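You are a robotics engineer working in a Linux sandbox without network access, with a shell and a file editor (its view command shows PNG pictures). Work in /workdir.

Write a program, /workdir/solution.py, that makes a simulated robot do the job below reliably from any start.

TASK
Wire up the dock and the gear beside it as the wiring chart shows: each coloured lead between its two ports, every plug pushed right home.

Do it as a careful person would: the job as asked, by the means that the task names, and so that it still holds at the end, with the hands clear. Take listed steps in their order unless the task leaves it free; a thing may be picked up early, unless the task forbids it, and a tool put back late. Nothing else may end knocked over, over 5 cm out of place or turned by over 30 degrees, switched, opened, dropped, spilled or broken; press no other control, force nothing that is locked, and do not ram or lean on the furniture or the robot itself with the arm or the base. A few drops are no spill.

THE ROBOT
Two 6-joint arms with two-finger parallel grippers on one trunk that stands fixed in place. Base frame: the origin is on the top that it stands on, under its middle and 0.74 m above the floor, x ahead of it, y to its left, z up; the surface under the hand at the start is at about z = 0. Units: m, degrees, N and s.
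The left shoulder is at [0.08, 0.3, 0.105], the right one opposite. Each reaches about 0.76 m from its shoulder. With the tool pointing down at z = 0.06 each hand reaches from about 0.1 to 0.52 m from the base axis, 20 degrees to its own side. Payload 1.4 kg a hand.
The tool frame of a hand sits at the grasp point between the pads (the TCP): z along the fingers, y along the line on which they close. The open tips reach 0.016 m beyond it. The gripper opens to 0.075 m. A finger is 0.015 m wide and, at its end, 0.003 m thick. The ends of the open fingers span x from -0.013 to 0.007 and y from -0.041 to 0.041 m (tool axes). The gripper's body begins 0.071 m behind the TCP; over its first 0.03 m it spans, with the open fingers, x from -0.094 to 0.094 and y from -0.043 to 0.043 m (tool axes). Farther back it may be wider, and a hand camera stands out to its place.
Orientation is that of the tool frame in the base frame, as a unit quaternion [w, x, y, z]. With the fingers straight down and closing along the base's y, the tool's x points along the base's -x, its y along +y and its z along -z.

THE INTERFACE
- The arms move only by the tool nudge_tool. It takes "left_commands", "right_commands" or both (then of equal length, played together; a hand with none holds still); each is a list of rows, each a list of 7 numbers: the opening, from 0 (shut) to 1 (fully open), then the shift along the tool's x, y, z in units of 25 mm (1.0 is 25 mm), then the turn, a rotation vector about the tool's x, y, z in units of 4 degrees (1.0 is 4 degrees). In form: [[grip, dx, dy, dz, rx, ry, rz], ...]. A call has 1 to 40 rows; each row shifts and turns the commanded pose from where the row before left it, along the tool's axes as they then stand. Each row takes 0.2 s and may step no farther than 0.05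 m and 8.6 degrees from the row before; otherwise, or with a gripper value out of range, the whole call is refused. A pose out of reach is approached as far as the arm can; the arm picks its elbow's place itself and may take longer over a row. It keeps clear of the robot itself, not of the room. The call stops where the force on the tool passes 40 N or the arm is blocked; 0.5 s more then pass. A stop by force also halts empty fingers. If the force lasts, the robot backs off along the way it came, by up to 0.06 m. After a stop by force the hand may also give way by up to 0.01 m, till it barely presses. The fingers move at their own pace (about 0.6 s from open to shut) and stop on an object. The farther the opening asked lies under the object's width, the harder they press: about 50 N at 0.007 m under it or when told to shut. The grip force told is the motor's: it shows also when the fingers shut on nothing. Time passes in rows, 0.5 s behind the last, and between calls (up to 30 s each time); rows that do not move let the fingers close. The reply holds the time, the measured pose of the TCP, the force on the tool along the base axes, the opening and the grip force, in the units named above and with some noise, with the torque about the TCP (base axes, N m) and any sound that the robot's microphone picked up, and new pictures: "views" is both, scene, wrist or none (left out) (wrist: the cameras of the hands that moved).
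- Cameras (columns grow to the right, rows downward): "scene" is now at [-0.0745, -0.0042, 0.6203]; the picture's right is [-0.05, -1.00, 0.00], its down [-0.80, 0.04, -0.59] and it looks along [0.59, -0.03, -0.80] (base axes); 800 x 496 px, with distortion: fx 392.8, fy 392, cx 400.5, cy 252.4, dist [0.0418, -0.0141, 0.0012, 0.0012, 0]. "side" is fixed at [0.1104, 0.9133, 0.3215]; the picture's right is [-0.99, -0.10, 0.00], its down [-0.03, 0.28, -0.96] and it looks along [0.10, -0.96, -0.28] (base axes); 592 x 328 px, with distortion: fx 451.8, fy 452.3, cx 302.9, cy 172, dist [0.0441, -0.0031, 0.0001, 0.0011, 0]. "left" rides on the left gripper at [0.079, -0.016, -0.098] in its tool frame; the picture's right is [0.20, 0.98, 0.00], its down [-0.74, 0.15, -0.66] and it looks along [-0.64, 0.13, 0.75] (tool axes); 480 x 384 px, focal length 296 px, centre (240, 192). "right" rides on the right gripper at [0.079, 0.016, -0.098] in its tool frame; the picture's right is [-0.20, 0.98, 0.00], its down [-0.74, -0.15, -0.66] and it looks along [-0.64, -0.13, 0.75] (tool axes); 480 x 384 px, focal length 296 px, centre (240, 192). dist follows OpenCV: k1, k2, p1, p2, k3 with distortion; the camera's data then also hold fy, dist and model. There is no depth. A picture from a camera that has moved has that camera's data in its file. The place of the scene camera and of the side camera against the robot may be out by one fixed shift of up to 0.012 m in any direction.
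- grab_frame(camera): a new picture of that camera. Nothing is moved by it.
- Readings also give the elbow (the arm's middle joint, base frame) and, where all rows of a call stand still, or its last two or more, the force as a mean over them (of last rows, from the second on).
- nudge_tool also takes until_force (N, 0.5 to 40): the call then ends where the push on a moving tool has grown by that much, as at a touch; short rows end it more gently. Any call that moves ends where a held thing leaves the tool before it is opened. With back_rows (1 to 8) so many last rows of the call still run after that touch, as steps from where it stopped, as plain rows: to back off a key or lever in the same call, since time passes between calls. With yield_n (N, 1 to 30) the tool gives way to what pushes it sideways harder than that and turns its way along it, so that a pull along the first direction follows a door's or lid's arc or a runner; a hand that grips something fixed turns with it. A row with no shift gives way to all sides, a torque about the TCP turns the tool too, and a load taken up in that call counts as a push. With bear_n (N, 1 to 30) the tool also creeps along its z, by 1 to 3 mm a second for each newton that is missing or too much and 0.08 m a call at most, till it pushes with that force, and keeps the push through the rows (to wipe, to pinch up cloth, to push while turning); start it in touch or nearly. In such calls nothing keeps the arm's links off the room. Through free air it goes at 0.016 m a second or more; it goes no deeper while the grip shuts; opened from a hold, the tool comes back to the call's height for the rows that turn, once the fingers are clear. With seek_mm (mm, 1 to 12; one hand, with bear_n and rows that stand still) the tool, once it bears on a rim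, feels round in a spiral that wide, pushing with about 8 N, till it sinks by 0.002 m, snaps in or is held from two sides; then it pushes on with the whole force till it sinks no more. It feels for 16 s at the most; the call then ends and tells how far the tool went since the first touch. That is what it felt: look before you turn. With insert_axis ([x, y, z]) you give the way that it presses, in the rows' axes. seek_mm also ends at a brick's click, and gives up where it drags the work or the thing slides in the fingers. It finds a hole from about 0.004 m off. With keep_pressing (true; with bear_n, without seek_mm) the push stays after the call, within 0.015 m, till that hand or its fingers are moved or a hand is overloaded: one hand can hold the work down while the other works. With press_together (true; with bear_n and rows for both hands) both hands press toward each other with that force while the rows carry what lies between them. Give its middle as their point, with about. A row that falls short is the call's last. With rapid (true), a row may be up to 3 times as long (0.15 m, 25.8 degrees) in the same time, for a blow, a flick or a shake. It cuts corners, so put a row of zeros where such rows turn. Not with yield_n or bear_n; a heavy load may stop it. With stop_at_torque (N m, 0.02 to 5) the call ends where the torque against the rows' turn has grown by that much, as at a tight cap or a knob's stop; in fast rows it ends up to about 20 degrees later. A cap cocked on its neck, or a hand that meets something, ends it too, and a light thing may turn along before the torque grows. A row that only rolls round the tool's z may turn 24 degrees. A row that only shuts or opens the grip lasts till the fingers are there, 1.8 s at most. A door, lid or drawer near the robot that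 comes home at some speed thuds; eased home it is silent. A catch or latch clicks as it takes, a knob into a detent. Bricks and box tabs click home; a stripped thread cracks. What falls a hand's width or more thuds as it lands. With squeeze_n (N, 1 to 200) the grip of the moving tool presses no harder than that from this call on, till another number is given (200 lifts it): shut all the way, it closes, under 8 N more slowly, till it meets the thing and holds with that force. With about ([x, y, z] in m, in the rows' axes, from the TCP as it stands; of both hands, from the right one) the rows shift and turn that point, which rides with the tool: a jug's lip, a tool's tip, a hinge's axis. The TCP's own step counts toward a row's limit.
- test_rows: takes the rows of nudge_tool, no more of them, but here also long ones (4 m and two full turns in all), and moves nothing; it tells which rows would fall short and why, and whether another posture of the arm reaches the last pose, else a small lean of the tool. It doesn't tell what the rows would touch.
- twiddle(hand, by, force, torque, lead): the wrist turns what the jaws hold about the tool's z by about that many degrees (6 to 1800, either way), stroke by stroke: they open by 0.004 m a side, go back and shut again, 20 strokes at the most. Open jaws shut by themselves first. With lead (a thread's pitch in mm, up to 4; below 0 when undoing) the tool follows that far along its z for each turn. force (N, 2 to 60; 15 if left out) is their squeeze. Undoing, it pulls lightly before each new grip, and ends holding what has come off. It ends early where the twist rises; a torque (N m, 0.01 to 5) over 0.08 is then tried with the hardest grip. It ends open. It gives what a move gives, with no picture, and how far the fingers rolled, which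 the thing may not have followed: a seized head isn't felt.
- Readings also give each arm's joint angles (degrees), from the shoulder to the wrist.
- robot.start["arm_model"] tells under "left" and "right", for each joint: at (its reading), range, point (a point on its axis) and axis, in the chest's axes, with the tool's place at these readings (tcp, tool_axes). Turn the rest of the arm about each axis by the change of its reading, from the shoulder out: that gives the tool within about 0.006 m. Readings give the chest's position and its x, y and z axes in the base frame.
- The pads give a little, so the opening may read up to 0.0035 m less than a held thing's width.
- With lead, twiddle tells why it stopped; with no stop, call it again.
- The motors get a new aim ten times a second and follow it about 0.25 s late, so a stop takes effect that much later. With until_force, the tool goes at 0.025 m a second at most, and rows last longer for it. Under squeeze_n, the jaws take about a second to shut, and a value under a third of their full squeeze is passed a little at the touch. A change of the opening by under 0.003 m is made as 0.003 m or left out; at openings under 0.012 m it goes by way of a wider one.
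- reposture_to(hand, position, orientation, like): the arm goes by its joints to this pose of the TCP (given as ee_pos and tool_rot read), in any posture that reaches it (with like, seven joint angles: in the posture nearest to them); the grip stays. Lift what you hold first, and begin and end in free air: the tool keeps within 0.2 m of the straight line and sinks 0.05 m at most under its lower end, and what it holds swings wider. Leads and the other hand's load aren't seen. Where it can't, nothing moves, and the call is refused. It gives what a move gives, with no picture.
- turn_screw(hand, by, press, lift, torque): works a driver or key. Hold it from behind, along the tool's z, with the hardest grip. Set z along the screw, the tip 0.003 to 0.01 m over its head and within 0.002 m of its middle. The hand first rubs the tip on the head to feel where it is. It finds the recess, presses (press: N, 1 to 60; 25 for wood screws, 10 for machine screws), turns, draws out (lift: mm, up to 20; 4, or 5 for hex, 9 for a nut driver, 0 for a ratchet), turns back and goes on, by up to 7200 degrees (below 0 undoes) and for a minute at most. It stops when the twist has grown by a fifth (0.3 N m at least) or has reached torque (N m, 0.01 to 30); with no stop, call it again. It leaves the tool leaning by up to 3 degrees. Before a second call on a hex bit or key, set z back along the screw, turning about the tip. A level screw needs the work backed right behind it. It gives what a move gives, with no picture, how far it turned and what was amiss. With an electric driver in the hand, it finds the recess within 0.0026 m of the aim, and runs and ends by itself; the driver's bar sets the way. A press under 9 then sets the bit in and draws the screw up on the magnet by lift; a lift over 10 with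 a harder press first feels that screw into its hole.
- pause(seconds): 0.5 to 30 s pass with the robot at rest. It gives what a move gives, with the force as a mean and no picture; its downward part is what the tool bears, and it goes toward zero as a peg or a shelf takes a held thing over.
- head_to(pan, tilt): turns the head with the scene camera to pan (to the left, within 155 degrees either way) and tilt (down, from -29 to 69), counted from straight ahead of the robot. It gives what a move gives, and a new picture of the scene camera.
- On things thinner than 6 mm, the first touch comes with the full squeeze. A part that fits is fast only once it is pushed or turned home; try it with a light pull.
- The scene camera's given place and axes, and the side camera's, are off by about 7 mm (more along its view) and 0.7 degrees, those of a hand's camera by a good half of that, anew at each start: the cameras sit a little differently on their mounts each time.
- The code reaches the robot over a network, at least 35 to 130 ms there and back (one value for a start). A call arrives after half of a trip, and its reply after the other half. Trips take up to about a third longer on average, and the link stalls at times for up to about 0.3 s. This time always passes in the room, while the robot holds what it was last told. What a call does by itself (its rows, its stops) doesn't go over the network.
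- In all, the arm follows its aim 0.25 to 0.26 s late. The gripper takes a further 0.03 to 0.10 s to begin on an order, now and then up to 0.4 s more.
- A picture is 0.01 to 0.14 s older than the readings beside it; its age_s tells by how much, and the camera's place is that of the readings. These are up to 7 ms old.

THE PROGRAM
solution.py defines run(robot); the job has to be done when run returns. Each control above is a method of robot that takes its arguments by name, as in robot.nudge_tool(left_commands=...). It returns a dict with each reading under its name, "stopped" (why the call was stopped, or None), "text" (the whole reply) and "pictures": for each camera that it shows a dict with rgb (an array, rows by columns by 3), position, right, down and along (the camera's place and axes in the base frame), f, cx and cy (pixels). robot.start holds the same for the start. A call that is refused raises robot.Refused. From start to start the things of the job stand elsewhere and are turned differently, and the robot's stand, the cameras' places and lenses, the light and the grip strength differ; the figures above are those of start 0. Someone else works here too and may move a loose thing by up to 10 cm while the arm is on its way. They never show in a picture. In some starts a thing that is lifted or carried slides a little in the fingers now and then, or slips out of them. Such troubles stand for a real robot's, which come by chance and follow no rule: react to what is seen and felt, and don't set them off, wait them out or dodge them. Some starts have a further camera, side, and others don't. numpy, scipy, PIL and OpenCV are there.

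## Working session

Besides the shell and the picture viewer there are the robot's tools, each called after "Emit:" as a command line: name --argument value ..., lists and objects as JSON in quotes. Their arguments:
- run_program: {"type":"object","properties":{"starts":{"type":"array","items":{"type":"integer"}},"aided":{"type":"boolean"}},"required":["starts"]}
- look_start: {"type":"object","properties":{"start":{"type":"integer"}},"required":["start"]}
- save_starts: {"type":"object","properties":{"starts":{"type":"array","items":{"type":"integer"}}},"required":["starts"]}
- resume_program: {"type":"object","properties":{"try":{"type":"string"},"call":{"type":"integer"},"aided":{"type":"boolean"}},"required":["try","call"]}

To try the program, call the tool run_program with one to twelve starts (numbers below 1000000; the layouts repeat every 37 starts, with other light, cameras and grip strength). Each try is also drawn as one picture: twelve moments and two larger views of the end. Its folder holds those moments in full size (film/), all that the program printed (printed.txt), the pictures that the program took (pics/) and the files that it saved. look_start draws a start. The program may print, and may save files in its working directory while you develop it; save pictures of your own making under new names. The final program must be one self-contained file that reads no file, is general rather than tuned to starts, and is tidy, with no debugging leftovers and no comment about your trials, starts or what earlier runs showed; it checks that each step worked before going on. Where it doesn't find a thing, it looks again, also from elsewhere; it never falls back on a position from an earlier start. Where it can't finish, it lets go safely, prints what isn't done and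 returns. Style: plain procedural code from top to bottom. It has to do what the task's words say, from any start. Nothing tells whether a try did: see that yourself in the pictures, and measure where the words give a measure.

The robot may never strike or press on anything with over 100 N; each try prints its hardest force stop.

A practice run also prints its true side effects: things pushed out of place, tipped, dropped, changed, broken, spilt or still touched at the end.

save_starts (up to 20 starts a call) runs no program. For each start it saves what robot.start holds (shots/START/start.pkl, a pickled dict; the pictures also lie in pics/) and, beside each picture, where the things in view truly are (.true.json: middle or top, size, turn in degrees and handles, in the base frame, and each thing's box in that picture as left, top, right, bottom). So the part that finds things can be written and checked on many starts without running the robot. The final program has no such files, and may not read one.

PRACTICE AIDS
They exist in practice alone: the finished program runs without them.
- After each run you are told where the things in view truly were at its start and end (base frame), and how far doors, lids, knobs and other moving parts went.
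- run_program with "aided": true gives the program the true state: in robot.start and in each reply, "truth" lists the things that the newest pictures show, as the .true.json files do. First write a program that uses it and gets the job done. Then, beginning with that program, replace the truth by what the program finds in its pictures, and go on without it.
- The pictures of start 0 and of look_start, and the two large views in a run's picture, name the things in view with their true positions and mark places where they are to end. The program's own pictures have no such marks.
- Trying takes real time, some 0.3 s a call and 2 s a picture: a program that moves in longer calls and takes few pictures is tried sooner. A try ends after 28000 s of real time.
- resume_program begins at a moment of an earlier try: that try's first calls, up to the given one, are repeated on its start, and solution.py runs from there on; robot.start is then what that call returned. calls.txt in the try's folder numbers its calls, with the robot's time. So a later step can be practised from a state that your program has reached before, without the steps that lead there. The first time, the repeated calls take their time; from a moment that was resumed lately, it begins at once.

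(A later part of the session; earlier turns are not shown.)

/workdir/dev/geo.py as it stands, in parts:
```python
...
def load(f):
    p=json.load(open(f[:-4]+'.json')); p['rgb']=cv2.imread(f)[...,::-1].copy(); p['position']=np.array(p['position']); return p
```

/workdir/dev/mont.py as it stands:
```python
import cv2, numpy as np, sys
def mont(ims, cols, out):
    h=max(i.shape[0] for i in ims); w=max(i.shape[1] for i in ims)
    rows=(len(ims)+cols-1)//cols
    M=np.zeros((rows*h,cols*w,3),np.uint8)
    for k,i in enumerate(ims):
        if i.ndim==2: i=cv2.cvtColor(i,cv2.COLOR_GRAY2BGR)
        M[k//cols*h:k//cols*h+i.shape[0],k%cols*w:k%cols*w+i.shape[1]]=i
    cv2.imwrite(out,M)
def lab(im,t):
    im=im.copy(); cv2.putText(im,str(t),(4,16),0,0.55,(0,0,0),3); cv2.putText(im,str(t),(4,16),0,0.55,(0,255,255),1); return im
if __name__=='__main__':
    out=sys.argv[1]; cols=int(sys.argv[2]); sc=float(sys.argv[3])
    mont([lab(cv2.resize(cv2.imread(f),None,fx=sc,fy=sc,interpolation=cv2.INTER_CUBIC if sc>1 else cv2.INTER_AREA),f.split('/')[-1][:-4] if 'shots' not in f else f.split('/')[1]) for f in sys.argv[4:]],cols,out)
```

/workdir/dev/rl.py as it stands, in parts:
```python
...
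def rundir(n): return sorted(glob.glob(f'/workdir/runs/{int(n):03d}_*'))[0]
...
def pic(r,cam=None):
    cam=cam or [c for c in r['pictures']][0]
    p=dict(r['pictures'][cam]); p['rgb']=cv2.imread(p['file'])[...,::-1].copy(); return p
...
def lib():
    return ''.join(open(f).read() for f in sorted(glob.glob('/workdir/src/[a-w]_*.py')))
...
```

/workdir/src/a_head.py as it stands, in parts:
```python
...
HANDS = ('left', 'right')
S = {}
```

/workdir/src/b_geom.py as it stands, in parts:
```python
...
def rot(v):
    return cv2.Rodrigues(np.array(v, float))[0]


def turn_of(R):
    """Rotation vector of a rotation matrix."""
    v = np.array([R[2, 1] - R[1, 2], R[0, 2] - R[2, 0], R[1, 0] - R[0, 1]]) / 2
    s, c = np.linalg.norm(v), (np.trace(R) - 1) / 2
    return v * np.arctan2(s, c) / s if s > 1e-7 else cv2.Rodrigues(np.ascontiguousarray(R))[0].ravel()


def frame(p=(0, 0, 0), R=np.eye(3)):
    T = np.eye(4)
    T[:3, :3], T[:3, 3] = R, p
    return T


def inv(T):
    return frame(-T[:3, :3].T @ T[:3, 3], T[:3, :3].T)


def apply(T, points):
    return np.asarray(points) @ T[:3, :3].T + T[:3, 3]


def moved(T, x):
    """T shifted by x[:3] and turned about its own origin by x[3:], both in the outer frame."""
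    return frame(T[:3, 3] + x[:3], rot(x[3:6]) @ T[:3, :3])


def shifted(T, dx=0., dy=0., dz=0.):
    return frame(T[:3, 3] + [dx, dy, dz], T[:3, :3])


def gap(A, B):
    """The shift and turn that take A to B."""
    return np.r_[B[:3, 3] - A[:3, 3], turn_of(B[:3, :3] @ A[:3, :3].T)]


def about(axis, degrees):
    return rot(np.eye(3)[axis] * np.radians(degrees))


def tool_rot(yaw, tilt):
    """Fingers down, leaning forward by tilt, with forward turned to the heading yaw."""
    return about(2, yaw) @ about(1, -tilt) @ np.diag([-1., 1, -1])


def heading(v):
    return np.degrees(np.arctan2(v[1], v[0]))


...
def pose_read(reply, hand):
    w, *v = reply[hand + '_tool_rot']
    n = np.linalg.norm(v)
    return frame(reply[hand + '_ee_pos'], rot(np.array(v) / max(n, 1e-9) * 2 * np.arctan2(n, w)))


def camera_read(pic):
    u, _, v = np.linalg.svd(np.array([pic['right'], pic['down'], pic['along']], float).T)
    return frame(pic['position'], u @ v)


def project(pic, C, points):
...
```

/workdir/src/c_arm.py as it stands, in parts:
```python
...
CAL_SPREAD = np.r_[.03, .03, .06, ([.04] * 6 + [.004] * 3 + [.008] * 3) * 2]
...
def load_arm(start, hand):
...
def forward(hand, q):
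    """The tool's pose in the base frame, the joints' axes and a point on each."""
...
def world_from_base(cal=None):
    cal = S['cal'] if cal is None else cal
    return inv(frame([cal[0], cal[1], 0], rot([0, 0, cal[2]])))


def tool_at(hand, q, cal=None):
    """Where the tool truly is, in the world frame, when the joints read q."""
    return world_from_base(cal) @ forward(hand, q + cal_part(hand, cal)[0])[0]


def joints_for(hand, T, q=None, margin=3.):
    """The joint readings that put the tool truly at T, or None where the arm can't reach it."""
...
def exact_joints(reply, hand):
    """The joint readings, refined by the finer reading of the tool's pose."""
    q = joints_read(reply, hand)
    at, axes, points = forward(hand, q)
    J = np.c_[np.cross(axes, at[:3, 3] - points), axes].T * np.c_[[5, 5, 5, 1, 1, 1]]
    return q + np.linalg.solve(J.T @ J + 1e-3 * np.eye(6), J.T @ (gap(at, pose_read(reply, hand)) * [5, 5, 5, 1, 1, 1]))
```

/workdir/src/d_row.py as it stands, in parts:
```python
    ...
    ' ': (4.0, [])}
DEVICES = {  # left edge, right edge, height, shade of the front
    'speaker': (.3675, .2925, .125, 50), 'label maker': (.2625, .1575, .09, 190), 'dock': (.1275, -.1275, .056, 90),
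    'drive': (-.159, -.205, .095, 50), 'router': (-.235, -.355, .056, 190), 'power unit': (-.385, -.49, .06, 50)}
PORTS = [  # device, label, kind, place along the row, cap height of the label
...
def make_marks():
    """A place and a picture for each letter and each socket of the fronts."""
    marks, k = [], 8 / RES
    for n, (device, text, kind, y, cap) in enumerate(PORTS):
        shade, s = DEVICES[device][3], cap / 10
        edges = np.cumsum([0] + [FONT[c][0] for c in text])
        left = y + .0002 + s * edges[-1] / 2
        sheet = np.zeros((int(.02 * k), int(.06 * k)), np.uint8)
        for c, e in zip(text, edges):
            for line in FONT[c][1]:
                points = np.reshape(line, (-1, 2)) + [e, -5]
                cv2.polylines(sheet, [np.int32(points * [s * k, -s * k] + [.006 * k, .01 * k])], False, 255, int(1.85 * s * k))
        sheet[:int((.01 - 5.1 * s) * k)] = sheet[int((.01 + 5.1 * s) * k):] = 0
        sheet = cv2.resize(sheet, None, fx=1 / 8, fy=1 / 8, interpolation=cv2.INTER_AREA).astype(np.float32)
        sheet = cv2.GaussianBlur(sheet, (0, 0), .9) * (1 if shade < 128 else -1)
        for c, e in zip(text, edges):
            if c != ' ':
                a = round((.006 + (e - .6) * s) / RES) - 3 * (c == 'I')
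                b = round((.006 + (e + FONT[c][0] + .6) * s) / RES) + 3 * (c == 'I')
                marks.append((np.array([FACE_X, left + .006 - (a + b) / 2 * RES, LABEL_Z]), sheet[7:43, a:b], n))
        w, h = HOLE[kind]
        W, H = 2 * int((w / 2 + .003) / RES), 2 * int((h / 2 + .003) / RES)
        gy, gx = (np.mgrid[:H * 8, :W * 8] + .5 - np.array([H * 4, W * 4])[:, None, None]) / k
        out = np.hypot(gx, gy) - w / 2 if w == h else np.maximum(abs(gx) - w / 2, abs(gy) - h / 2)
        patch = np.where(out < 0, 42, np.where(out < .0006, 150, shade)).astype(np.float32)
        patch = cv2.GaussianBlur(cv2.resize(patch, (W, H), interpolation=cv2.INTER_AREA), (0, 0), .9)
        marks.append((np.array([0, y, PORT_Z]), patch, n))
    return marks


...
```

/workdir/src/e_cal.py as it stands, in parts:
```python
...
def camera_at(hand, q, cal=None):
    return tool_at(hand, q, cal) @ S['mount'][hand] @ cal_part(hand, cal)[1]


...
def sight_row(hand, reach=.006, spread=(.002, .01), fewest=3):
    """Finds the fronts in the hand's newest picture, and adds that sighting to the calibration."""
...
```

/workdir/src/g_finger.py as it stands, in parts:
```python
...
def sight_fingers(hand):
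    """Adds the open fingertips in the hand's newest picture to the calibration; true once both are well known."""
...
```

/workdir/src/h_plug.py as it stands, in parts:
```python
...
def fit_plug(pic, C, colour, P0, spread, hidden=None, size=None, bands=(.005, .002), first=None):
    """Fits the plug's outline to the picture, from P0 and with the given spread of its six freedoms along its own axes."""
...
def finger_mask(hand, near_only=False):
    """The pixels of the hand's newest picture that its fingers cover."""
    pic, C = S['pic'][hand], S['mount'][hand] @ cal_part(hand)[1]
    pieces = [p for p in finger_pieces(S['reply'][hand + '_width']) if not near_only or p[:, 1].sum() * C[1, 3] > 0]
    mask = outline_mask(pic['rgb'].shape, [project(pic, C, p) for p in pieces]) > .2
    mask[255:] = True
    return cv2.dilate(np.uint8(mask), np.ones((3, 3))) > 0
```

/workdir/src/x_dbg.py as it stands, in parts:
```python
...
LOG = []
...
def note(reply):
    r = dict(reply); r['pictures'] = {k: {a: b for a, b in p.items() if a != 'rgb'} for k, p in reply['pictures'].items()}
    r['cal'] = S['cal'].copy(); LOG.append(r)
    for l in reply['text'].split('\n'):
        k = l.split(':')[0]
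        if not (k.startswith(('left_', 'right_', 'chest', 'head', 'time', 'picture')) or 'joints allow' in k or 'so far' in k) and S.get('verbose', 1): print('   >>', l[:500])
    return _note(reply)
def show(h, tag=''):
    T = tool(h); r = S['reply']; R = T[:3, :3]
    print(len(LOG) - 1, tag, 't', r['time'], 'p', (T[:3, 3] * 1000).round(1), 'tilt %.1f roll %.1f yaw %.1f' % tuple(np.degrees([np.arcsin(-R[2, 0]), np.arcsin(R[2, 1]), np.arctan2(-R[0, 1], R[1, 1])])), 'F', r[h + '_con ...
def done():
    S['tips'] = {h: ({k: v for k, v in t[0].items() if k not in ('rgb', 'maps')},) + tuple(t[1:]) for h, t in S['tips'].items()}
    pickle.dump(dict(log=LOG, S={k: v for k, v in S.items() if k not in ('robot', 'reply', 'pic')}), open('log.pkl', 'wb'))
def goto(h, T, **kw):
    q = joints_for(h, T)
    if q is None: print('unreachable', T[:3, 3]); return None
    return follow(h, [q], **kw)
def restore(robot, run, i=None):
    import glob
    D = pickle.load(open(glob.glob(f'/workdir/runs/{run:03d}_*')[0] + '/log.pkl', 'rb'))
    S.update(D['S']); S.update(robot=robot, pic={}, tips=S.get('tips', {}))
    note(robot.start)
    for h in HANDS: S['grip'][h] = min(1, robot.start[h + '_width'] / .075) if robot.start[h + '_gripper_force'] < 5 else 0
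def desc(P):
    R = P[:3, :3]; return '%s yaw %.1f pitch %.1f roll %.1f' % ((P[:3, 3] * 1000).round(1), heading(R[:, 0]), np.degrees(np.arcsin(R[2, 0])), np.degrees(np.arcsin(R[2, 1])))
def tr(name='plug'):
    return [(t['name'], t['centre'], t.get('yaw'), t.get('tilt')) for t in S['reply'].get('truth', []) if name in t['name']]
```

```bash
cd /workdir/dev; cat > stiff.py <<'E'
from rl import *
exec(lib())
np.set_printoptions(precision=2,suppress=True,linewidth=190)
D,S['arm']=pickle.load(open(rundir(13)+'/d.pkl','rb')); h='left'
E=[];Tau=[]
for tag,qc,q,r in D:
    T,ax,pt=forward(h,q); J=np.c_[np.cross(ax,T[:3,3]-pt),ax].T
    Tau.append(-J.T@np.r_[r['left_contact_force'],r['left_moment']]); E.append(qc-q)
E=np.array(E);Tau=np.array(Tau)
for j in range(6):
    A=np.c_[E[:,j],np.ones(len(E))]; k=np.linalg.lstsq(A,Tau[:,j],rcond=None)[0]; print(j,'K',k,'rms',(A@k-Tau[:,j]).std(), 'range',np.degrees([E[:,j].min(),E[:,j].max()]))
q0=D[0][1]
for j in range(6):
    idx=[i for i,d in enumerate(D) if d[0]==f'j{j}']
    if j==0: print('cmd',np.degrees([D[i][1][j]-q0[j] for i in idx]))
    print('q',j,np.degrees([D[i][2][j]-q0[j] for i in idx]))
print(np.degrees(E[-9:]),'\n',Tau[-9:])
E
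python3 stiff.py
```

```text
0 K [80.44 -0.33] rms 0.43367812890230817 range [-0.68  0.53]
1 K [203.84   0.13] rms 0.777286595019529 range [-0.41  1.15]
2 K [13.08 -0.04] rms 1.0434787946126818 range [-0.77  0.48]
3 K [16.28  0.01] rms 0.6464235927990097 range [-7.75  0.88]
4 K [4.9  0.01] rms 0.1117770588819677 range [-0.65  1.04]
5 K [ 4.42 -0.01] rms 0.07631277354391099 range [-1.07  1.24]
cmd [ 1.   2.   3.   4.   3.5  3.   2.5  2.   1.5  1.   0.5  0.  -0.5 -1.  -2.  -1.5 -1.  -0.5  0.   0.5  1.   0. ]
q 0 [ 0.86  1.69  2.89  3.92  3.48  3.01  2.46  2.08  1.56  0.99  0.78 -0.01 -0.49 -0.75 -2.08 -1.75 -1.39 -0.92 -0.24  0.08  0.9  -0.18]
q 1 [ 0.88  1.57  2.52  3.57  3.42  3.11  2.86  1.95  1.7   1.24  0.91  0.08 -0.18 -0.68 -1.76 -1.7  -1.23 -0.71 -0.27  0.34  1.02  0.18]
q 2 [ 0.73  1.75  2.87  3.52  3.29  2.56  2.16  1.84  1.3   0.74  0.26 -0.22 -0.42 -0.54 -2.21 -1.4  -1.09 -0.68 -0.29  0.03  0.55 -0.27]
q 3 [ 0.57  1.25  2.52  3.35  3.19  3.4   3.18  2.62  2.3   1.59  1.26  0.99  0.19 -0.15 -1.28 -1.6  -1.56 -0.74 -0.86  0.12  0.12  0.08]
q 4 [ 0.15  1.17  2.48  3.52  3.43  3.45  2.79  2.62  2.15  1.58  1.01  0.43 -0.05 -0.64 -1.45 -1.68 -1.49 -1.19 -0.78 -0.44 -0.04  0.12]
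q 5 [-0.09  1.02  2.12  3.33  3.38  3.27  2.66  2.02  1.89  1.21  0.63  0.17  0.06 -0.75 -1.56 -1.5  -1.45 -1.06 -1.11 -0.24 -0.24 -0.28]
[[ 0.16  0.28 -0.77 -0.09 -0.61 -0.47]
 [ 0.11  0.28 -0.59 -0.04 -0.5  -0.51]
 [ 0.07  0.37 -0.47  0.32 -0.52 -0.45]
 [-0.15  0.7  -0.37 -1.31 -0.37 -0.67]
 [-0.36  1.15 -0.1  -4.51  0.17 -0.71]
 [-0.68  1.11  0.3  -7.75  0.56 -1.07]
 [-0.22  0.34  0.24 -5.2   0.88 -0.35]
 [ 0.33 -0.34  0.17 -0.58  0.48  0.66]
 [ 0.31 -0.35 -0.22 -0.16  0.53  0.74]] 
 [[ 0.09 -0.06 -1.26 -0.94 -0.14  0.02]
 [-0.07 -0.24 -1.46 -0.99 -0.03  0.02]
 [-0.08 -0.5  -1.49 -0.87 -0.01 -0.01]
 [-1.29  2.52 -1.07 -1.47  0.07 -0.03]
 [-2.92  7.07  0.7  -1.74  0.18 -0.06]
 [-3.58  8.2   0.32 -2.57  0.33 -0.12]
 [-1.86  3.95  1.19 -0.47  0.19 -0.02]
 [ 0.11  0.27  1.85  1.21  0.03  0.01]
 [ 0.16  0.1   1.37  0.9   0.01 -0.01]]
```

```bash
cd /workdir/dev; cat >> stiff.py <<'E'
print('----')
F=np.array([d[3]['left_contact_force'] for d in D]); M=np.array([d[3]['left_moment'] for d in D])
print(np.c_[F,M][-9:]); print(np.c_[F,M][1:8])
Js=[]
for tag,qc,q,r in D:
    T,ax,pt=forward(h,q); Js.append(np.c_[np.cross(ax,T[:3,3]-pt),ax].T)
def model(x,kind):
    out=[]
    for J,e in zip(Js,E):
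        t=x[:6]*e+x[7:13]
        if kind==0: w=-np.linalg.solve(J@J.T+x[6]**2*np.eye(6),J@t)
        if kind==1: w=np.r_[-np.linalg.lstsq(J[:3].T,t,rcond=None)[0],0,0,0]
        out.append(w)
    return np.array(out)
for kind in (0,1):
    r=least_squares(lambda x:((model(x,kind)-np.c_[F,M])*[1,1,1,10,10,10])[:,:6 if kind==0 else 3].ravel(),np.r_[80,80,80,10,10,10,.02,np.zeros(6)])
    print(kind,r.x,(model(r.x,kind)-np.c_[F,M]).std(0))
A=np.c_[E[:-6],np.ones(len(E)-6)]; B=np.linalg.lstsq(A,np.c_[F,M][:-6],rcond=None)[0]; print((A@B-np.c_[F,M][:-6]).std(0)); print(B.T); print((-Js[0].T@B[:6].T))
E
python3 stiff.py | sed -n '/----/,$p'
```

```text
----
[[ -4.2    1.7    0.8    0.06   0.03   0.12]
 [ -4.5    1.5    0.2    0.01   0.     0.07]
 [ -3.9    1.2   -0.8   -0.01  -0.08   0.07]
 [-12.8    1.6    7.2   -0.03  -0.43   0.11]
 [-21.5    0.8   18.8    0.04  -0.88   0.15]
 [-26.4    0.9   22.1    0.02  -1.08   0.21]
 [ -9.2   -1.2   10.5    0.13  -0.38   0.06]
 [  5.9   -1.9   -0.1    0.03   0.1   -0.09]
 [  4.7   -1.5   -0.3    0.02   0.13  -0.05]]
[[ 0.5   1.4  -0.1   0.    0.1  -0.08]
 [-3.    2.9  -1.    0.04  0.05 -0.06]
 [-0.5   1.1  -0.1   0.06  0.03 -0.06]
 [ 0.5   1.2   0.5   0.01  0.08 -0.09]
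 [ 1.   -1.3   2.3   0.    0.11  0.01]
 [-0.6  -0.5   0.1   0.    0.05 -0.04]
 [-0.2   0.3  -0.5  -0.03  0.07 -0.05]]
0 [ 38.97 176.65 189.74   7.21   5.77   9.83  -0.39  -0.32   0.29  -0.13  -0.14  -0.05  -0.13] [3.72 1.55 2.55 0.09 0.12 0.06]
1 [  82.49  148.     -8.51   60.21    5.6   -27.87 -325.47   -2.02   -0.3     0.3    -2.58  -11.59  -32.44] [2.49 1.74 1.49 0.04 0.14 0.05]
[2.31 1.49 1.05 0.03 0.03 0.03]
[[  63.58 -132.53   -7.84   67.97   16.93   44.33   -0.36]
 [ -82.16   78.91   34.    -18.72    4.02   -1.42    0.24]
 [  27.42  349.27  161.42  -51.97  -28.6   -15.27    0.01]
 [   4.76    0.11   -3.31   -3.9    -4.55    3.2    -0.02]
 [  -1.52    0.19   -4.01   -5.66    2.3     0.59    0.01]
 [   7.42    0.63   -0.66    0.36   -3.55   -3.41   -0.01]]
[[-10.97   6.85   9.91   4.74   0.56   3.2 ]
 [ 13.39 118.67  62.32  -8.7   -9.45  -5.78]
 [ 38.06  70.19  52.41  10.42  -5.48   4.85]
 [ 22.67   2.7   16.79  16.24   0.05   4.79]
 [ -0.67 -13.9   -8.23   0.21   5.34  -2.24]
 [ -6.32   3.04  -0.05  -3.52   0.05   4.62]]
```

```bash
cd /workdir/src; cat > f_move.py <<'E'


# ---------------------------------------------------------------- moving
# S['q'] holds the joints as they read, S['aim'] the joints as they were last commanded.

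STIFFNESS = np.array([250., 400., 300., 13., 9., 9.])  # N m per radian


def note(reply):
    S['reply'] = reply
    S['pic'].update(reply['pictures'])
    for hand in HANDS:
        S['q'][hand] = exact_joints(reply, hand)
    return reply


def tool(hand):
    return tool_at(hand, S['q'][hand])


def row_between(A, B, grip):
    d = inv(A) @ B
    return [float(v) for v in (grip, *d[:3, 3] / .025, *np.degrees(turn_of(d[:3, :3])) / 4)]


def follow(hand, joints, grip=None, step=.04, hold=2, look=False, **options):
    """Moves through these joint readings, evenly in the joints from one to the next; true if nothing stopped it."""
    grip = S['grip'][hand] = S['grip'][hand] if grip is None else grip
    q, rows = S['aim'][hand], []
    for goal in joints:
        count, excess = 0, 2
        while excess > 1:
            count = int(count * excess) + 1
            poses = [forward(hand, q + (goal - q) * s)[0] for s in np.linspace(0, 1, count + 1)]
            part = [row_between(A, B, grip) for A, B in zip(poses, poses[1:])]
            excess = max(max(np.linalg.norm(r[1:4]) * .025 / step, np.linalg.norm(r[4:]) * 4 / 8) for r in part)
        rows, q = rows + part, goal
    rows += [[float(grip), 0, 0, 0, 0, 0, 0]] * hold
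    S['aim'][hand] = q
    while rows:
        part, rows = rows[:40], rows[40:]
        reply = note(S['robot'].nudge_tool(**{hand + '_commands': part}, views='wrist' if look and not rows else 'none', **options))
        if reply['stopped'] or 'out of reach' in reply['text']:
            S['aim'][hand] = S['q'][hand]
            return False
    return True


def set_grip(hand, grip, hold=4, **options):
    return follow(hand, [], grip, hold=hold, **options)


def line_joints(hand, A, B, q):
    """Joint readings along the straight way from A to B, or None if a part of it is out of reach."""
    d, joints = gap(A, B), []
    count = int(max(np.linalg.norm(d[:3]) / .035, np.linalg.norm(d[3:]) / .13)) + 1
    for s in np.linspace(0, 1, count + 1)[1:]:
        q = joints_for(hand, moved(A, d * s), q, 0)
        if q is None:
            return None
        joints.append(q)
    return joints


def slide(hand, T, **options):
    joints = line_joints(hand, tool_at(hand, S['aim'][hand]), T, S['aim'][hand])
    return joints is not None and follow(hand, joints, **options)


def anchor(hand, q):
    """Goes to the joints q by an absolute order, so that the commanded pose is known."""
    T = forward(hand, q)[0]
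    v = turn_of(T[:3, :3])
    angle = np.linalg.norm(v)
    note(S['robot'].reposture_to(hand=hand, position=T[:3, 3].tolist(), orientation=[float(np.cos(angle / 2))] + (v / angle * np.sin(angle / 2)).tolist()))
    S['aim'][hand] = q


def begin(robot):
    start = robot.start
    S.update(robot=robot, arm={h: load_arm(start, h) for h in HANDS}, cal=np.zeros(len(CAL_SPREAD)), fixes=[], tips={}, pic={}, q={},
             grip={h: 1. for h in HANDS}, mount={h: inv(pose_read(start, h)) @ camera_read(start['pictures'][h]) for h in HANDS})
    S['tip sightings'] = {h: ([], []) for h in HANDS}
    note(start)
    S['aim'] = dict(S['q'])
E
python3 - <<'E'
s=open('x_dbg.py').read()
s=s.replace("r['cal'] = S['cal'].copy(); LOG.append(r)","r['cal'] = S['cal'].copy(); r['aim'] = dict(S.get('aim', {})); r['grip'] = dict(S['grip']); LOG.append(r)")
s=s.replace("""    note(robot.start)
    for h in HANDS: S['grip'][h] = min(1, robot.start[h + '_width'] / .075) if robot.start[h + '_gripper_force'] < 5 else 0
""","""    r = min(D['log'], key=lambda r: abs(r['time'] - robot.start['time'])); S['aim'] = dict(r['aim']); S['grip'] = dict(r['grip'])
    note(robot.start)
""")
open('x_dbg.py','w').write(s)
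E
cat > t2.py <<'E'
def settle(h,T,H=np.eye(4),n=6,tol=.0005,**kw):
    slide(h,T@inv(H),**kw); goal=joints_for(h,T@inv(H),S['q'][h],0)
    for i in range(n):
        d=gap(tool(h)@H,T); print('  settle',d[:3]*1000,np.degrees(d[3:]))
        if np.linalg.norm(d[1:3])<tol and np.linalg.norm(d[3:])<.03: break
        fix=moved(tool(h)@H,d*[1,1,1,.5,.5,.5])@inv(H)
        follow(h,[S['aim'][h]+joints_for(h,fix,S['q'][h],0)-S['q'][h]],hold=1,**kw)
def run(robot):
    begin(robot)
    S['cal'][:3]=[.467,.119,0]; S['cal0']=S['cal'].copy(); h='left'; col='blue'
    follow(h,[joints_for(h,world_from_base()@frame([.25,.3,.14],tool_rot(0,10)))])
    anchor(h,joints_for(h,world_from_base()@frame([.2,.3,.12],tool_rot(0,10)))); follow(h,[],look=True); sight_fingers(h)
    for y,yaw,tilt,x,z in zip((.27,.15,.05,-.05,.1,.1),(0,30,-25,0,55,0),(25,30,25,38,25,20),(-.11,-.10,-.11,-.06,-.1,-.19),(.07,.06,.07,.05,.07,.08)):
        goto(h,frame([x,y,z],tool_rot(yaw,tilt)),look=True); sight_fingers(h); f=sight_row(h,.025,(.012,.06),5)
    print(S['cal'])
    P=frame([-.2075,.273,.006],about(2,99))
    goto(h,frame([-.204,.25,.05],tool_rot(99,15)),look=True,grip=.5)
    f=fit_plug(S['pic'][h],camera_at(h,S['q'][h]),col,P,(.01,.01,0,0,0,.2),finger_mask(h),bands=(.01,.005,.002)); P=f['P']; print(desc(P),f['miss'],desc(inv(world_from_base())@P@frame([-.0145,0,0])))
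    G=lambda z: frame(apply(P,[-.025,0,0])*[1,1,0]+[0,0,z],tool_rot(heading(P[:3,0]),40))
    slide(h,G(.035),look=True,grip=.45); show(h)
    f=fit_plug(S['pic'][h],camera_at(h,S['q'][h]),col,P,(.003,.003,0,0,0,.05),finger_mask(h)); print(desc(f['P']),f['miss'])
    settle(h,G(.018),n=2); show(h)
    set_grip(h,0,look=True); show(h,'shut'); print(tr('blue plug')[-1])
    H=inv(tool(h))@P; H[1,3]=0; yz=H[:3,0]*[1,0,1]/np.linalg.norm(H[:3,0]*[1,0,1]); H[:3,:3]=np.c_[yz,[0,1,0],np.cross(yz,[0,1,0])]
    print(desc(frame(R=tool_rot(0,40))@H))
    slide(h,shifted(tool(h),dz=.05),look=True); show(h,'lift'); print(tr('blue plug')[-1])
    goto(h,frame([-.08,.05,.06])@inv(H)); goto(h,frame([-.025,.05,.03])@inv(H),look=True); fix=sight_row(h); D=gap(camera_at(h,S['q'][h]),fix['C']); print(D*1000)
    D=fix['C']@inv(camera_at(h,S['q'][h])); S['H']=H; S['D']=D
    print(desc(D@tool(h)@H),desc(inv(world_from_base())@D@tool(h)@H@frame([-.0145,0,0])),tr('blue plug')[-1])
    settle(h,inv(D)@frame([-.012,.05,.03]),H); follow(h,[],look=True); print(desc(D@tool(h)@H),tr('blue plug')[-1])
    done()
E
cd ..; ./mk t2.py
```

```text
(no output)
```

Emit:
run_program --starts '[0]' --aided true

```text
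start 0: the program ran to its end; ended at 43 s after 26 calls; force stops 0; side effects: ow blue lead b is still touched; picture: runs/014_start0/film.png
truly, at the start (base frame, m): green lead middle [0.418, 0.267, 0.003]; green plug middle [0.342, 0.387, 0.006], turned 33.0 degrees; green plug middle [0.39, 0.409, 0.006], turned 33.0 degrees; blue lead middle [0.259, 0.239, 0.003]; blue plug middle [0.212, 0.378, 0.006], turned 9.0 degrees; blue plug middle [0.265, 0.378, 0.006], turned 9.0 degrees; red lead middle [0.388, -0.039, 0.003]; red plug middle [0.404, 0.066, 0.006], turned 24.0 degrees; red plug middle [0.455, 0.08, 0.006], turned 24.0 degrees; yellow lead middle [0.232, -0.033, 0.003]; yellow plug middle [0.203, 0.113, 0.007], turned 1.0 degrees; yellow plug middle [0.255, 0.106, 0.007], turned 1.0 degrees; black lead middle [0.309, -0.342, 0.004]; black plug middle [0.233, -0.213, 0.007], turned 18.0 degrees; black plug middle [0.288, -0.207, 0.007], turned 24.0 degrees; purple lead middle [0.337, -0.264, 0.003]
truly, at the end (base frame, m): green lead middle [0.418, 0.267, 0.003]; green plug middle [0.342, 0.387, 0.006], turned 33.0 degrees; green plug middle [0.39, 0.409, 0.006], turned 33.0 degrees; blue lead middle [0.296, 0.177, 0.007]; blue plug middle [0.213, 0.378, 0.006], turned 19.0 degrees; blue plug middle [0.443, 0.164, 0.032], turned -90.0 degrees; red lead middle [0.388, -0.039, 0.003]; red plug middle [0.404, 0.066, 0.006], turned 24.0 degrees; red plug middle [0.455, 0.08, 0.006], turned 24.0 degrees; yellow lead middle [0.232, -0.033, 0.003]; yellow plug middle [0.203, 0.113, 0.007], turned 1.0 degrees; yellow plug middle [0.255, 0.106, 0.007], turned 1.0 degrees; black lead middle [0.309, -0.342, 0.004]; black plug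 middle [0.233, -0.213, 0.007], turned 18.0 degrees; black plug middle [0.288, -0.207, 0.007], turned 24.0 degrees; purple lead middle [0.337, -0.264, 0.003]
[ 0.4603  0.1178  0.0043 -0.0011 -0.0034 -0.0028  0.0487 -0.0029 -0.0641  0.0033 -0.0008 -0.002  -0.0019 -0.0013 -0.0005  0.      0.      0.      0.      0.      0.
  0.      0.      0.      0.      0.      0.    ]
[-208.6  280.4    6. ] yaw 99.8 pitch 0.0 roll 0.0 0.09000966512497822 [253. 383.   6.] yaw 100.1 pitch 0.0 roll 0.0
11  t 23.1 p [-204.4  252.9   33.7] tilt 39.3 roll 0.0 yaw 99.3 F [-3.7, 2.4, -1.1] w 0.0338 0.1
[-210.6  283.9    6. ] yaw 101.7 pitch 0.0 roll 0.0 0.14069586232806866
  settle [ 6.299   1.3369 -1.2934] [-0.0687 -1.3624  0.463 ]
  settle [ 5.7853  0.8694 -1.2586] [-0.0263 -2.1338  0.449 ]
14  t 26.4 p [-209.4  254.9   19.9] tilt 40.0 roll 2.8 yaw 99.5 F [-5.3, -10.8, 18.8] w 0.0335 0.1
15 shut t 28.0 p [-202.8  255.9   19.2] tilt 40.1 roll 1.0 yaw 99.6 F [-2.2, -4.2, 15.6] w 0.0169 50.1
('blue plug', [0.265, 0.379, 0.006], 9.0, 90)
[ 25.1   0.  -13.3] yaw 0.0 pitch -0.2 roll 0.0
16 lift t 29.4 p [-202.   255.4   68.5] tilt 40.2 roll 0.6 yaw 99.4 F [0.3, 0.0, -2.5] w 0.0169 49.9
('blue plug', [0.267, 0.379, 0.053], 9.0, 90)
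[-0.9773 -0.3176 -0.1123  2.831  -1.2439 -0.8052]
[-29.1  54.2  30.6] yaw 0.6 pitch -0.3 roll 0.3 [416.7 171.7  30.7] yaw 0.9 pitch -0.3 roll 0.3 ('blue plug', [0.425, 0.169, 0.032], -89.0, 91)
  settle [ 2.4568 -3.6981  0.9641] [-0.2888 -0.3804 -0.5016]
  settle [-1.7746  0.4381 -1.0518] [-0.1669 -0.0064 -0.2144]
  settle [-1.1889  1.3459 -0.8586] [-0.2109 -0.0029 -0.1059]
  settle [ 1.65   -1.0671  2.9078] [-0.1645 -0.1554 -0.2105]
  settle [-0.4055  0.8074 -1.2291] [ 0.0361  0.3636 -0.1434]
  settle [-0.4044  0.5153 -1.1269] [ 0.0379  0.3626 -0.1435]
[-11.2  48.7  31. ] yaw -0.2 pitch 0.1 roll -0.7 ('blue plug', [0.443, 0.164, 0.032], -90.0, 91)
```

```bash
cd /workdir/dev; cat > sc1.py <<'E'
from rl import *
exec(lib())
ims=[]
for s in (0,1,2,5):
    p=pickle.load(open(f'../shots/{s}/start.pkl','rb'))['pictures']['scene']; ims.append(p['rgb'][...,::-1])
mont(ims,2,'/workdir/v/a.png')
for s in range(37):
    st=pickle.load(open(f'../shots/{s}/start.pkl','rb')); print(s,st['head pan, tilt'],st['left_ee_pos'],end=' | ')
E
python3 sc1.py
```

```text
0 [-2.8, 53.5] [0.4002, 0.2962, 0.1212] | 1 [-9.2, 52.3] [0.4294, 0.2907, 0.1465] | 2 [-1.7, 53.2] [0.2061, 0.5152, 0.13] | 3 [-8.2, 57.5] [0.3993, 0.2968, 0.1222] | 4 [-6.2, 57.6] [0.3994, 0.2963, 0.1226] | 5 [4.7, 54.8] [0.3998, 0.2967, 0.1332] | 6 [8.9, 53.3] [0.3994, 0.2961, 0.1313] | 7 [-20.2, 58.8] [0.3997, 0.2962, 0.124] | 8 [-22.6, 56.5] [0.3998, 0.2969, 0.1308] | 9 [-6.0, 52.0] [0.3994, 0.2965, 0.1247] | 10 [3.3, 56.2] [0.4, 0.2963, 0.1302] | 11 [-2.7, 57.1] [0.4293, 0.2905, 0.1454] | 12 [-29.7, 56.8] [0.3993, 0.2968, 0.1283] | 13 [22.0, 54.1] [0.397, 0.2963, 0.1313] | 14 [-23.5, 56.5] [0.3994, 0.2963, 0.13] | 15 [-5.8, 53.7] [0.3994, 0.2961, 0.1319] | 16 [14.0, 62.1] [0.3998, 0.2964, 0.1149] | 17 [-8.9, 56.8] [0.3996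, 0.2961, 0.1302] | 18 [-19.6, 61.8] [0.3994, 0.2967, 0.1303] | 19 [6.5, 50.2] [0.3995, 0.2966, 0.1349] | 20 [-18.2, 55.2] [0.4278, 0.293, 0.1452] | 21 [-15.8, 49.0] [0.3994, 0.2972, 0.1251] | 22 [-28.7, 62.1] [0.3996, 0.2966, 0.1305] | 23 [-2.2, 57.4] [0.3991, 0.2964, 0.1237] | 24 [-6.5, 60.9] [0.3993, 0.2962, 0.1304] | 25 [11.4, 55.2] [0.2216, 0.5048, 0.1336] | 26 [-12.0, 52.1] [0.3997, 0.2967, 0.1303] | 27 [-17.4, 52.3] [0.3994, 0.2964, 0.1244] | 28 [22.8, 58.4] [0.3996, 0.2959, 0.1231] | 29 [19.2, 62.6] [0.1951, 0.6226, 0.1183] | 30 [-14.9, 60.0] [0.3996, 0.2966, 0.1304] | 31 [-4.3, 49.7] [0.2306, 0.4985, 0.1094] | 32 [15.9, 52.2] [0.3995, 0.2967, 0.1383] | 33 [-24.4, 53.3] [0.3991, 0.2965, 0.1327] | 34 [5.1, 46.4] [0.3997, 0.2967, 0.118] | 35 [11.0, 58.7] [0.3996, 0.2963, 0.1195] | 36 [-2.8, 56.8] [0.3997, 0.2968, 0.1304] | 
```

View /workdir/v/a.png

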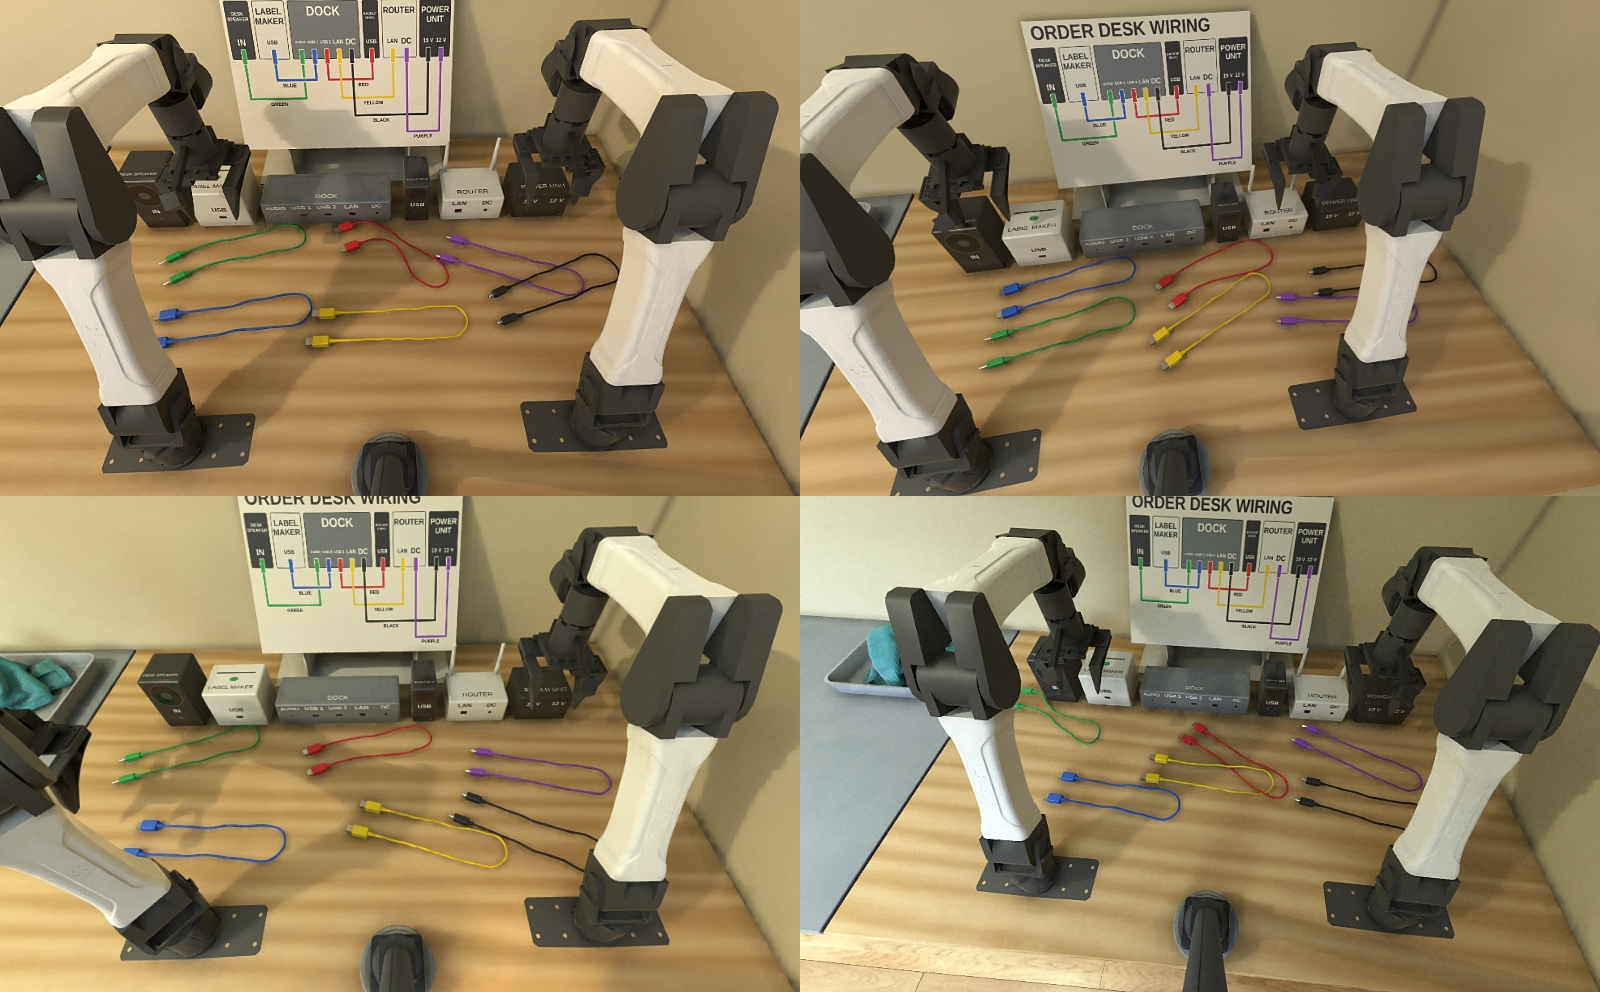

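```bash
cd /workdir/src; python3 - <<'E'
s=open('d_row.py').read()
s=s.replace("""DEVICES = {  # left edge, right edge, height, shade of the front
    'speaker': (.3675, .2925, .125, 50), 'label maker': (.2625, .1575, .09, 190), 'dock': (.1275, -.1275, .056, 90),
    'drive': (-.159, -.205, .095, 50), 'router': (-.235, -.355, .056, 190), 'power unit': (-.385, -.49, .06, 50)}""",
"""DEVICES = {  # left edge, right edge, height, depth, shade
    'speaker': (.3675, .2925, .13, .08, 50), 'label maker': (.2625, .1575, .095, .1, 190), 'dock': (.1275, -.1275, .061, .08, 90),
    'drive': (-.159, -.205, .1, .09, 50), 'router': (-.235, -.355, .061, .08, 190), 'power unit': (-.385, -.49, .065, .08, 50)}""")
s=s.replace("shade, s = DEVICES[device][3], cap / 10","shade, s = DEVICES[device][4], cap / 10")
open('d_row.py','w').write(s)
E
cat > d_scene.py <<'E'


def sample(image, pixels):
    u, v = np.int32(np.clip(pixels + .5, 0, [image.shape[1] - 1, image.shape[0] - 1])).T
    return image[v, u]


def find_row(pic):
    """Where the row of devices stands in the base frame (x, y, heading), and how well the scene picture agrees."""
    points, expected = [], []
    for left, right, height, depth, shade in DEVICES.values():
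        for y in np.linspace(right + .007, left - .007, int((left - right) / .014) + 1):
            points += [(0, y, .01), (0, y, height - .01), (.012, y, height), (depth - .02, y, height), (-.01, y, 0), (-.025, y, 0)]
            expected += [(0, shade)] * 4 + [(100, 90)] * 2
        for y in (left + .014, right - .014):
            points += [(0, y, 0), (.012, y, 0)]
            expected += [(70, 70)] * 2
    points, expected, C = np.array(points), np.array(expected) - np.mean(expected, 0), camera_read(pic)
    rgb = pic['rgb'].astype(np.float32)
    best, sharp = np.array([.5, .08, 0]), np.dstack([np.clip(300 * (1 - rgb[..., 2] / (rgb[..., 0] + 15)) - 50, 0, 100), rgb[..., 2]])
    for blur, steps, counts in ((3, (.012, .014, .04), (13, 32, 8)), (1.5, (.004, .004, .012), (5, 5, 5)), (1, (.0015, .0015, .004), (4, 4, 4))):
        features = cv2.GaussianBlur(sharp, (0, 0), blur)
        xs, ys, turns = (b + s * np.arange(-n, n + 1) for b, s, n in zip(best, steps, counts))
        places, top = np.array([(x, y, 0) for x in xs for y in ys]), -1
        for turn in turns:
            seen = sample(features, project(pic, C, places[:, None] + points @ rot([0, 0, turn]).T)).reshape(len(places), -1, 2)
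            seen = seen - seen.mean(1, keepdims=True)
            score = ((seen * expected).sum(1) / (np.linalg.norm(seen, axis=1) + 1) / np.linalg.norm(expected, axis=0)).mean(1)
            if score.max() > top:
                top, best = score.max(), np.r_[places[score.argmax(), :2], turn]
    return best, top
E
cd ../dev; cat > sc2.py <<'E'
from rl import *
import time
exec(lib())
np.set_printoptions(precision=3,suppress=True,linewidth=170)
rows={}
for s in range(37):
    p=pickle.load(open(f'../shots/{s}/start.pkl','rb'))['pictures']['scene']; t=time.time(); b,sc=find_row(p); rows[s]=b
    print(s,b[:2],'%.1f %.2f'%(np.degrees(b[2]),sc),end=' | ')
print(time.time()-t)
pickle.dump(rows,open('rows.pkl','wb'))
ims=[]
for s in (2,25,29,31):
    p=pickle.load(open(f'../shots/{s}/start.pkl','rb'))['pictures']['scene']; b=rows[s]; C=inv(frame([b[0],b[1],0],rot([0,0,b[2]])))@camera_read(p)
    im=cv2.resize(p['rgb'][...,::-1],None,fx=3,fy=3,interpolation=cv2.INTER_CUBIC)
    for l,r,h,d,_ in DEVICES.values():
        for q in ([[0,l,0],[0,r,0],[0,r,h],[0,l,h]],[[0,l,h],[0,r,h],[d,r,h],[d,l,h]]): cv2.polylines(im,[np.int32((project(p,C,q)+.5)*3)],True,(0,0,255))
    u,v=np.int32(project(p,C,[0,-.06,.05])[0]*3); ims.append(cv2.getRectSubPix(im,(1500,330),(float(u),float(v))))
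mont(ims,1,'/workdir/v/a.png')
E
python3 sc2.py
```

```text
0 [0.466 0.115] 0.5 0.71 | 1 [0.424 0.024] 0.2 0.78 | 2 [0.467 0.111] 0.5 0.80 | 3 [ 0.46 -0.07] 1.4 0.69 | 4 [0.466 0.02 ] -0.2 0.69 | 5 [0.469 0.069] -0.2 0.76 | 6 [0.454 0.13 ] 1.8 0.72 | 7 [ 0.481 -0.071] 1.1 0.63 | 8 [ 0.493 -0.196] 0.9 0.62 | 9 [ 0.475 -0.003] 1.4 0.71 | 10 [0.474 0.102] 0.0 0.74 | 11 [0.42  0.001] 1.1 0.76 | 12 [ 0.476 -0.176] 0.2 0.82 | 13 [0.468 0.219] 2.1 0.73 | 14 [ 0.477 -0.186] -0.7 0.74 | 15 [0.468 0.002] 1.4 0.63 | 16 [0.484 0.202] -0.9 0.59 | 17 [0.464 0.04 ] 0.5 0.59 | 18 [ 0.484 -0.07 ] 0.7 0.71 | 19 [0.478 0.128] -1.6 0.75 | 20 [ 0.437 -0.086] 2.5 0.66 | 21 [ 0.472 -0.174] -0.7 0.63 | 22 [ 0.486 -0.083] 0.0 0.72 | 23 [0.473 0.068] 1.1 0.78 | 24 [0.485 0.118] -0.5 0.75 | 25 [0.464 0.104] 0.7 0.80 | 26 [ 0.457 -0.173] -0.2 0.64 | 27 [0.469 0.01 ] -0.2 0.60 | 28 [0.455 0.223] -0.5 0.60 | 29 [0.472 0.215] 0.7 0.80 | 30 [ 0.493 -0.087] -0.9 0.58 | 31 [0.467 0.072] 0.7 0.79 | 32 [0.469 0.212] 0.2 0.67 | 33 [ 0.477 -0.182] 0.0 0.67 | 34 [0.458 0.011] 0.7 0.73 | 35 [0.492 0.235] -0.7 0.61 | 36 [0.454 0.011] 0.2 0.73 | 1.4440641403198242
```

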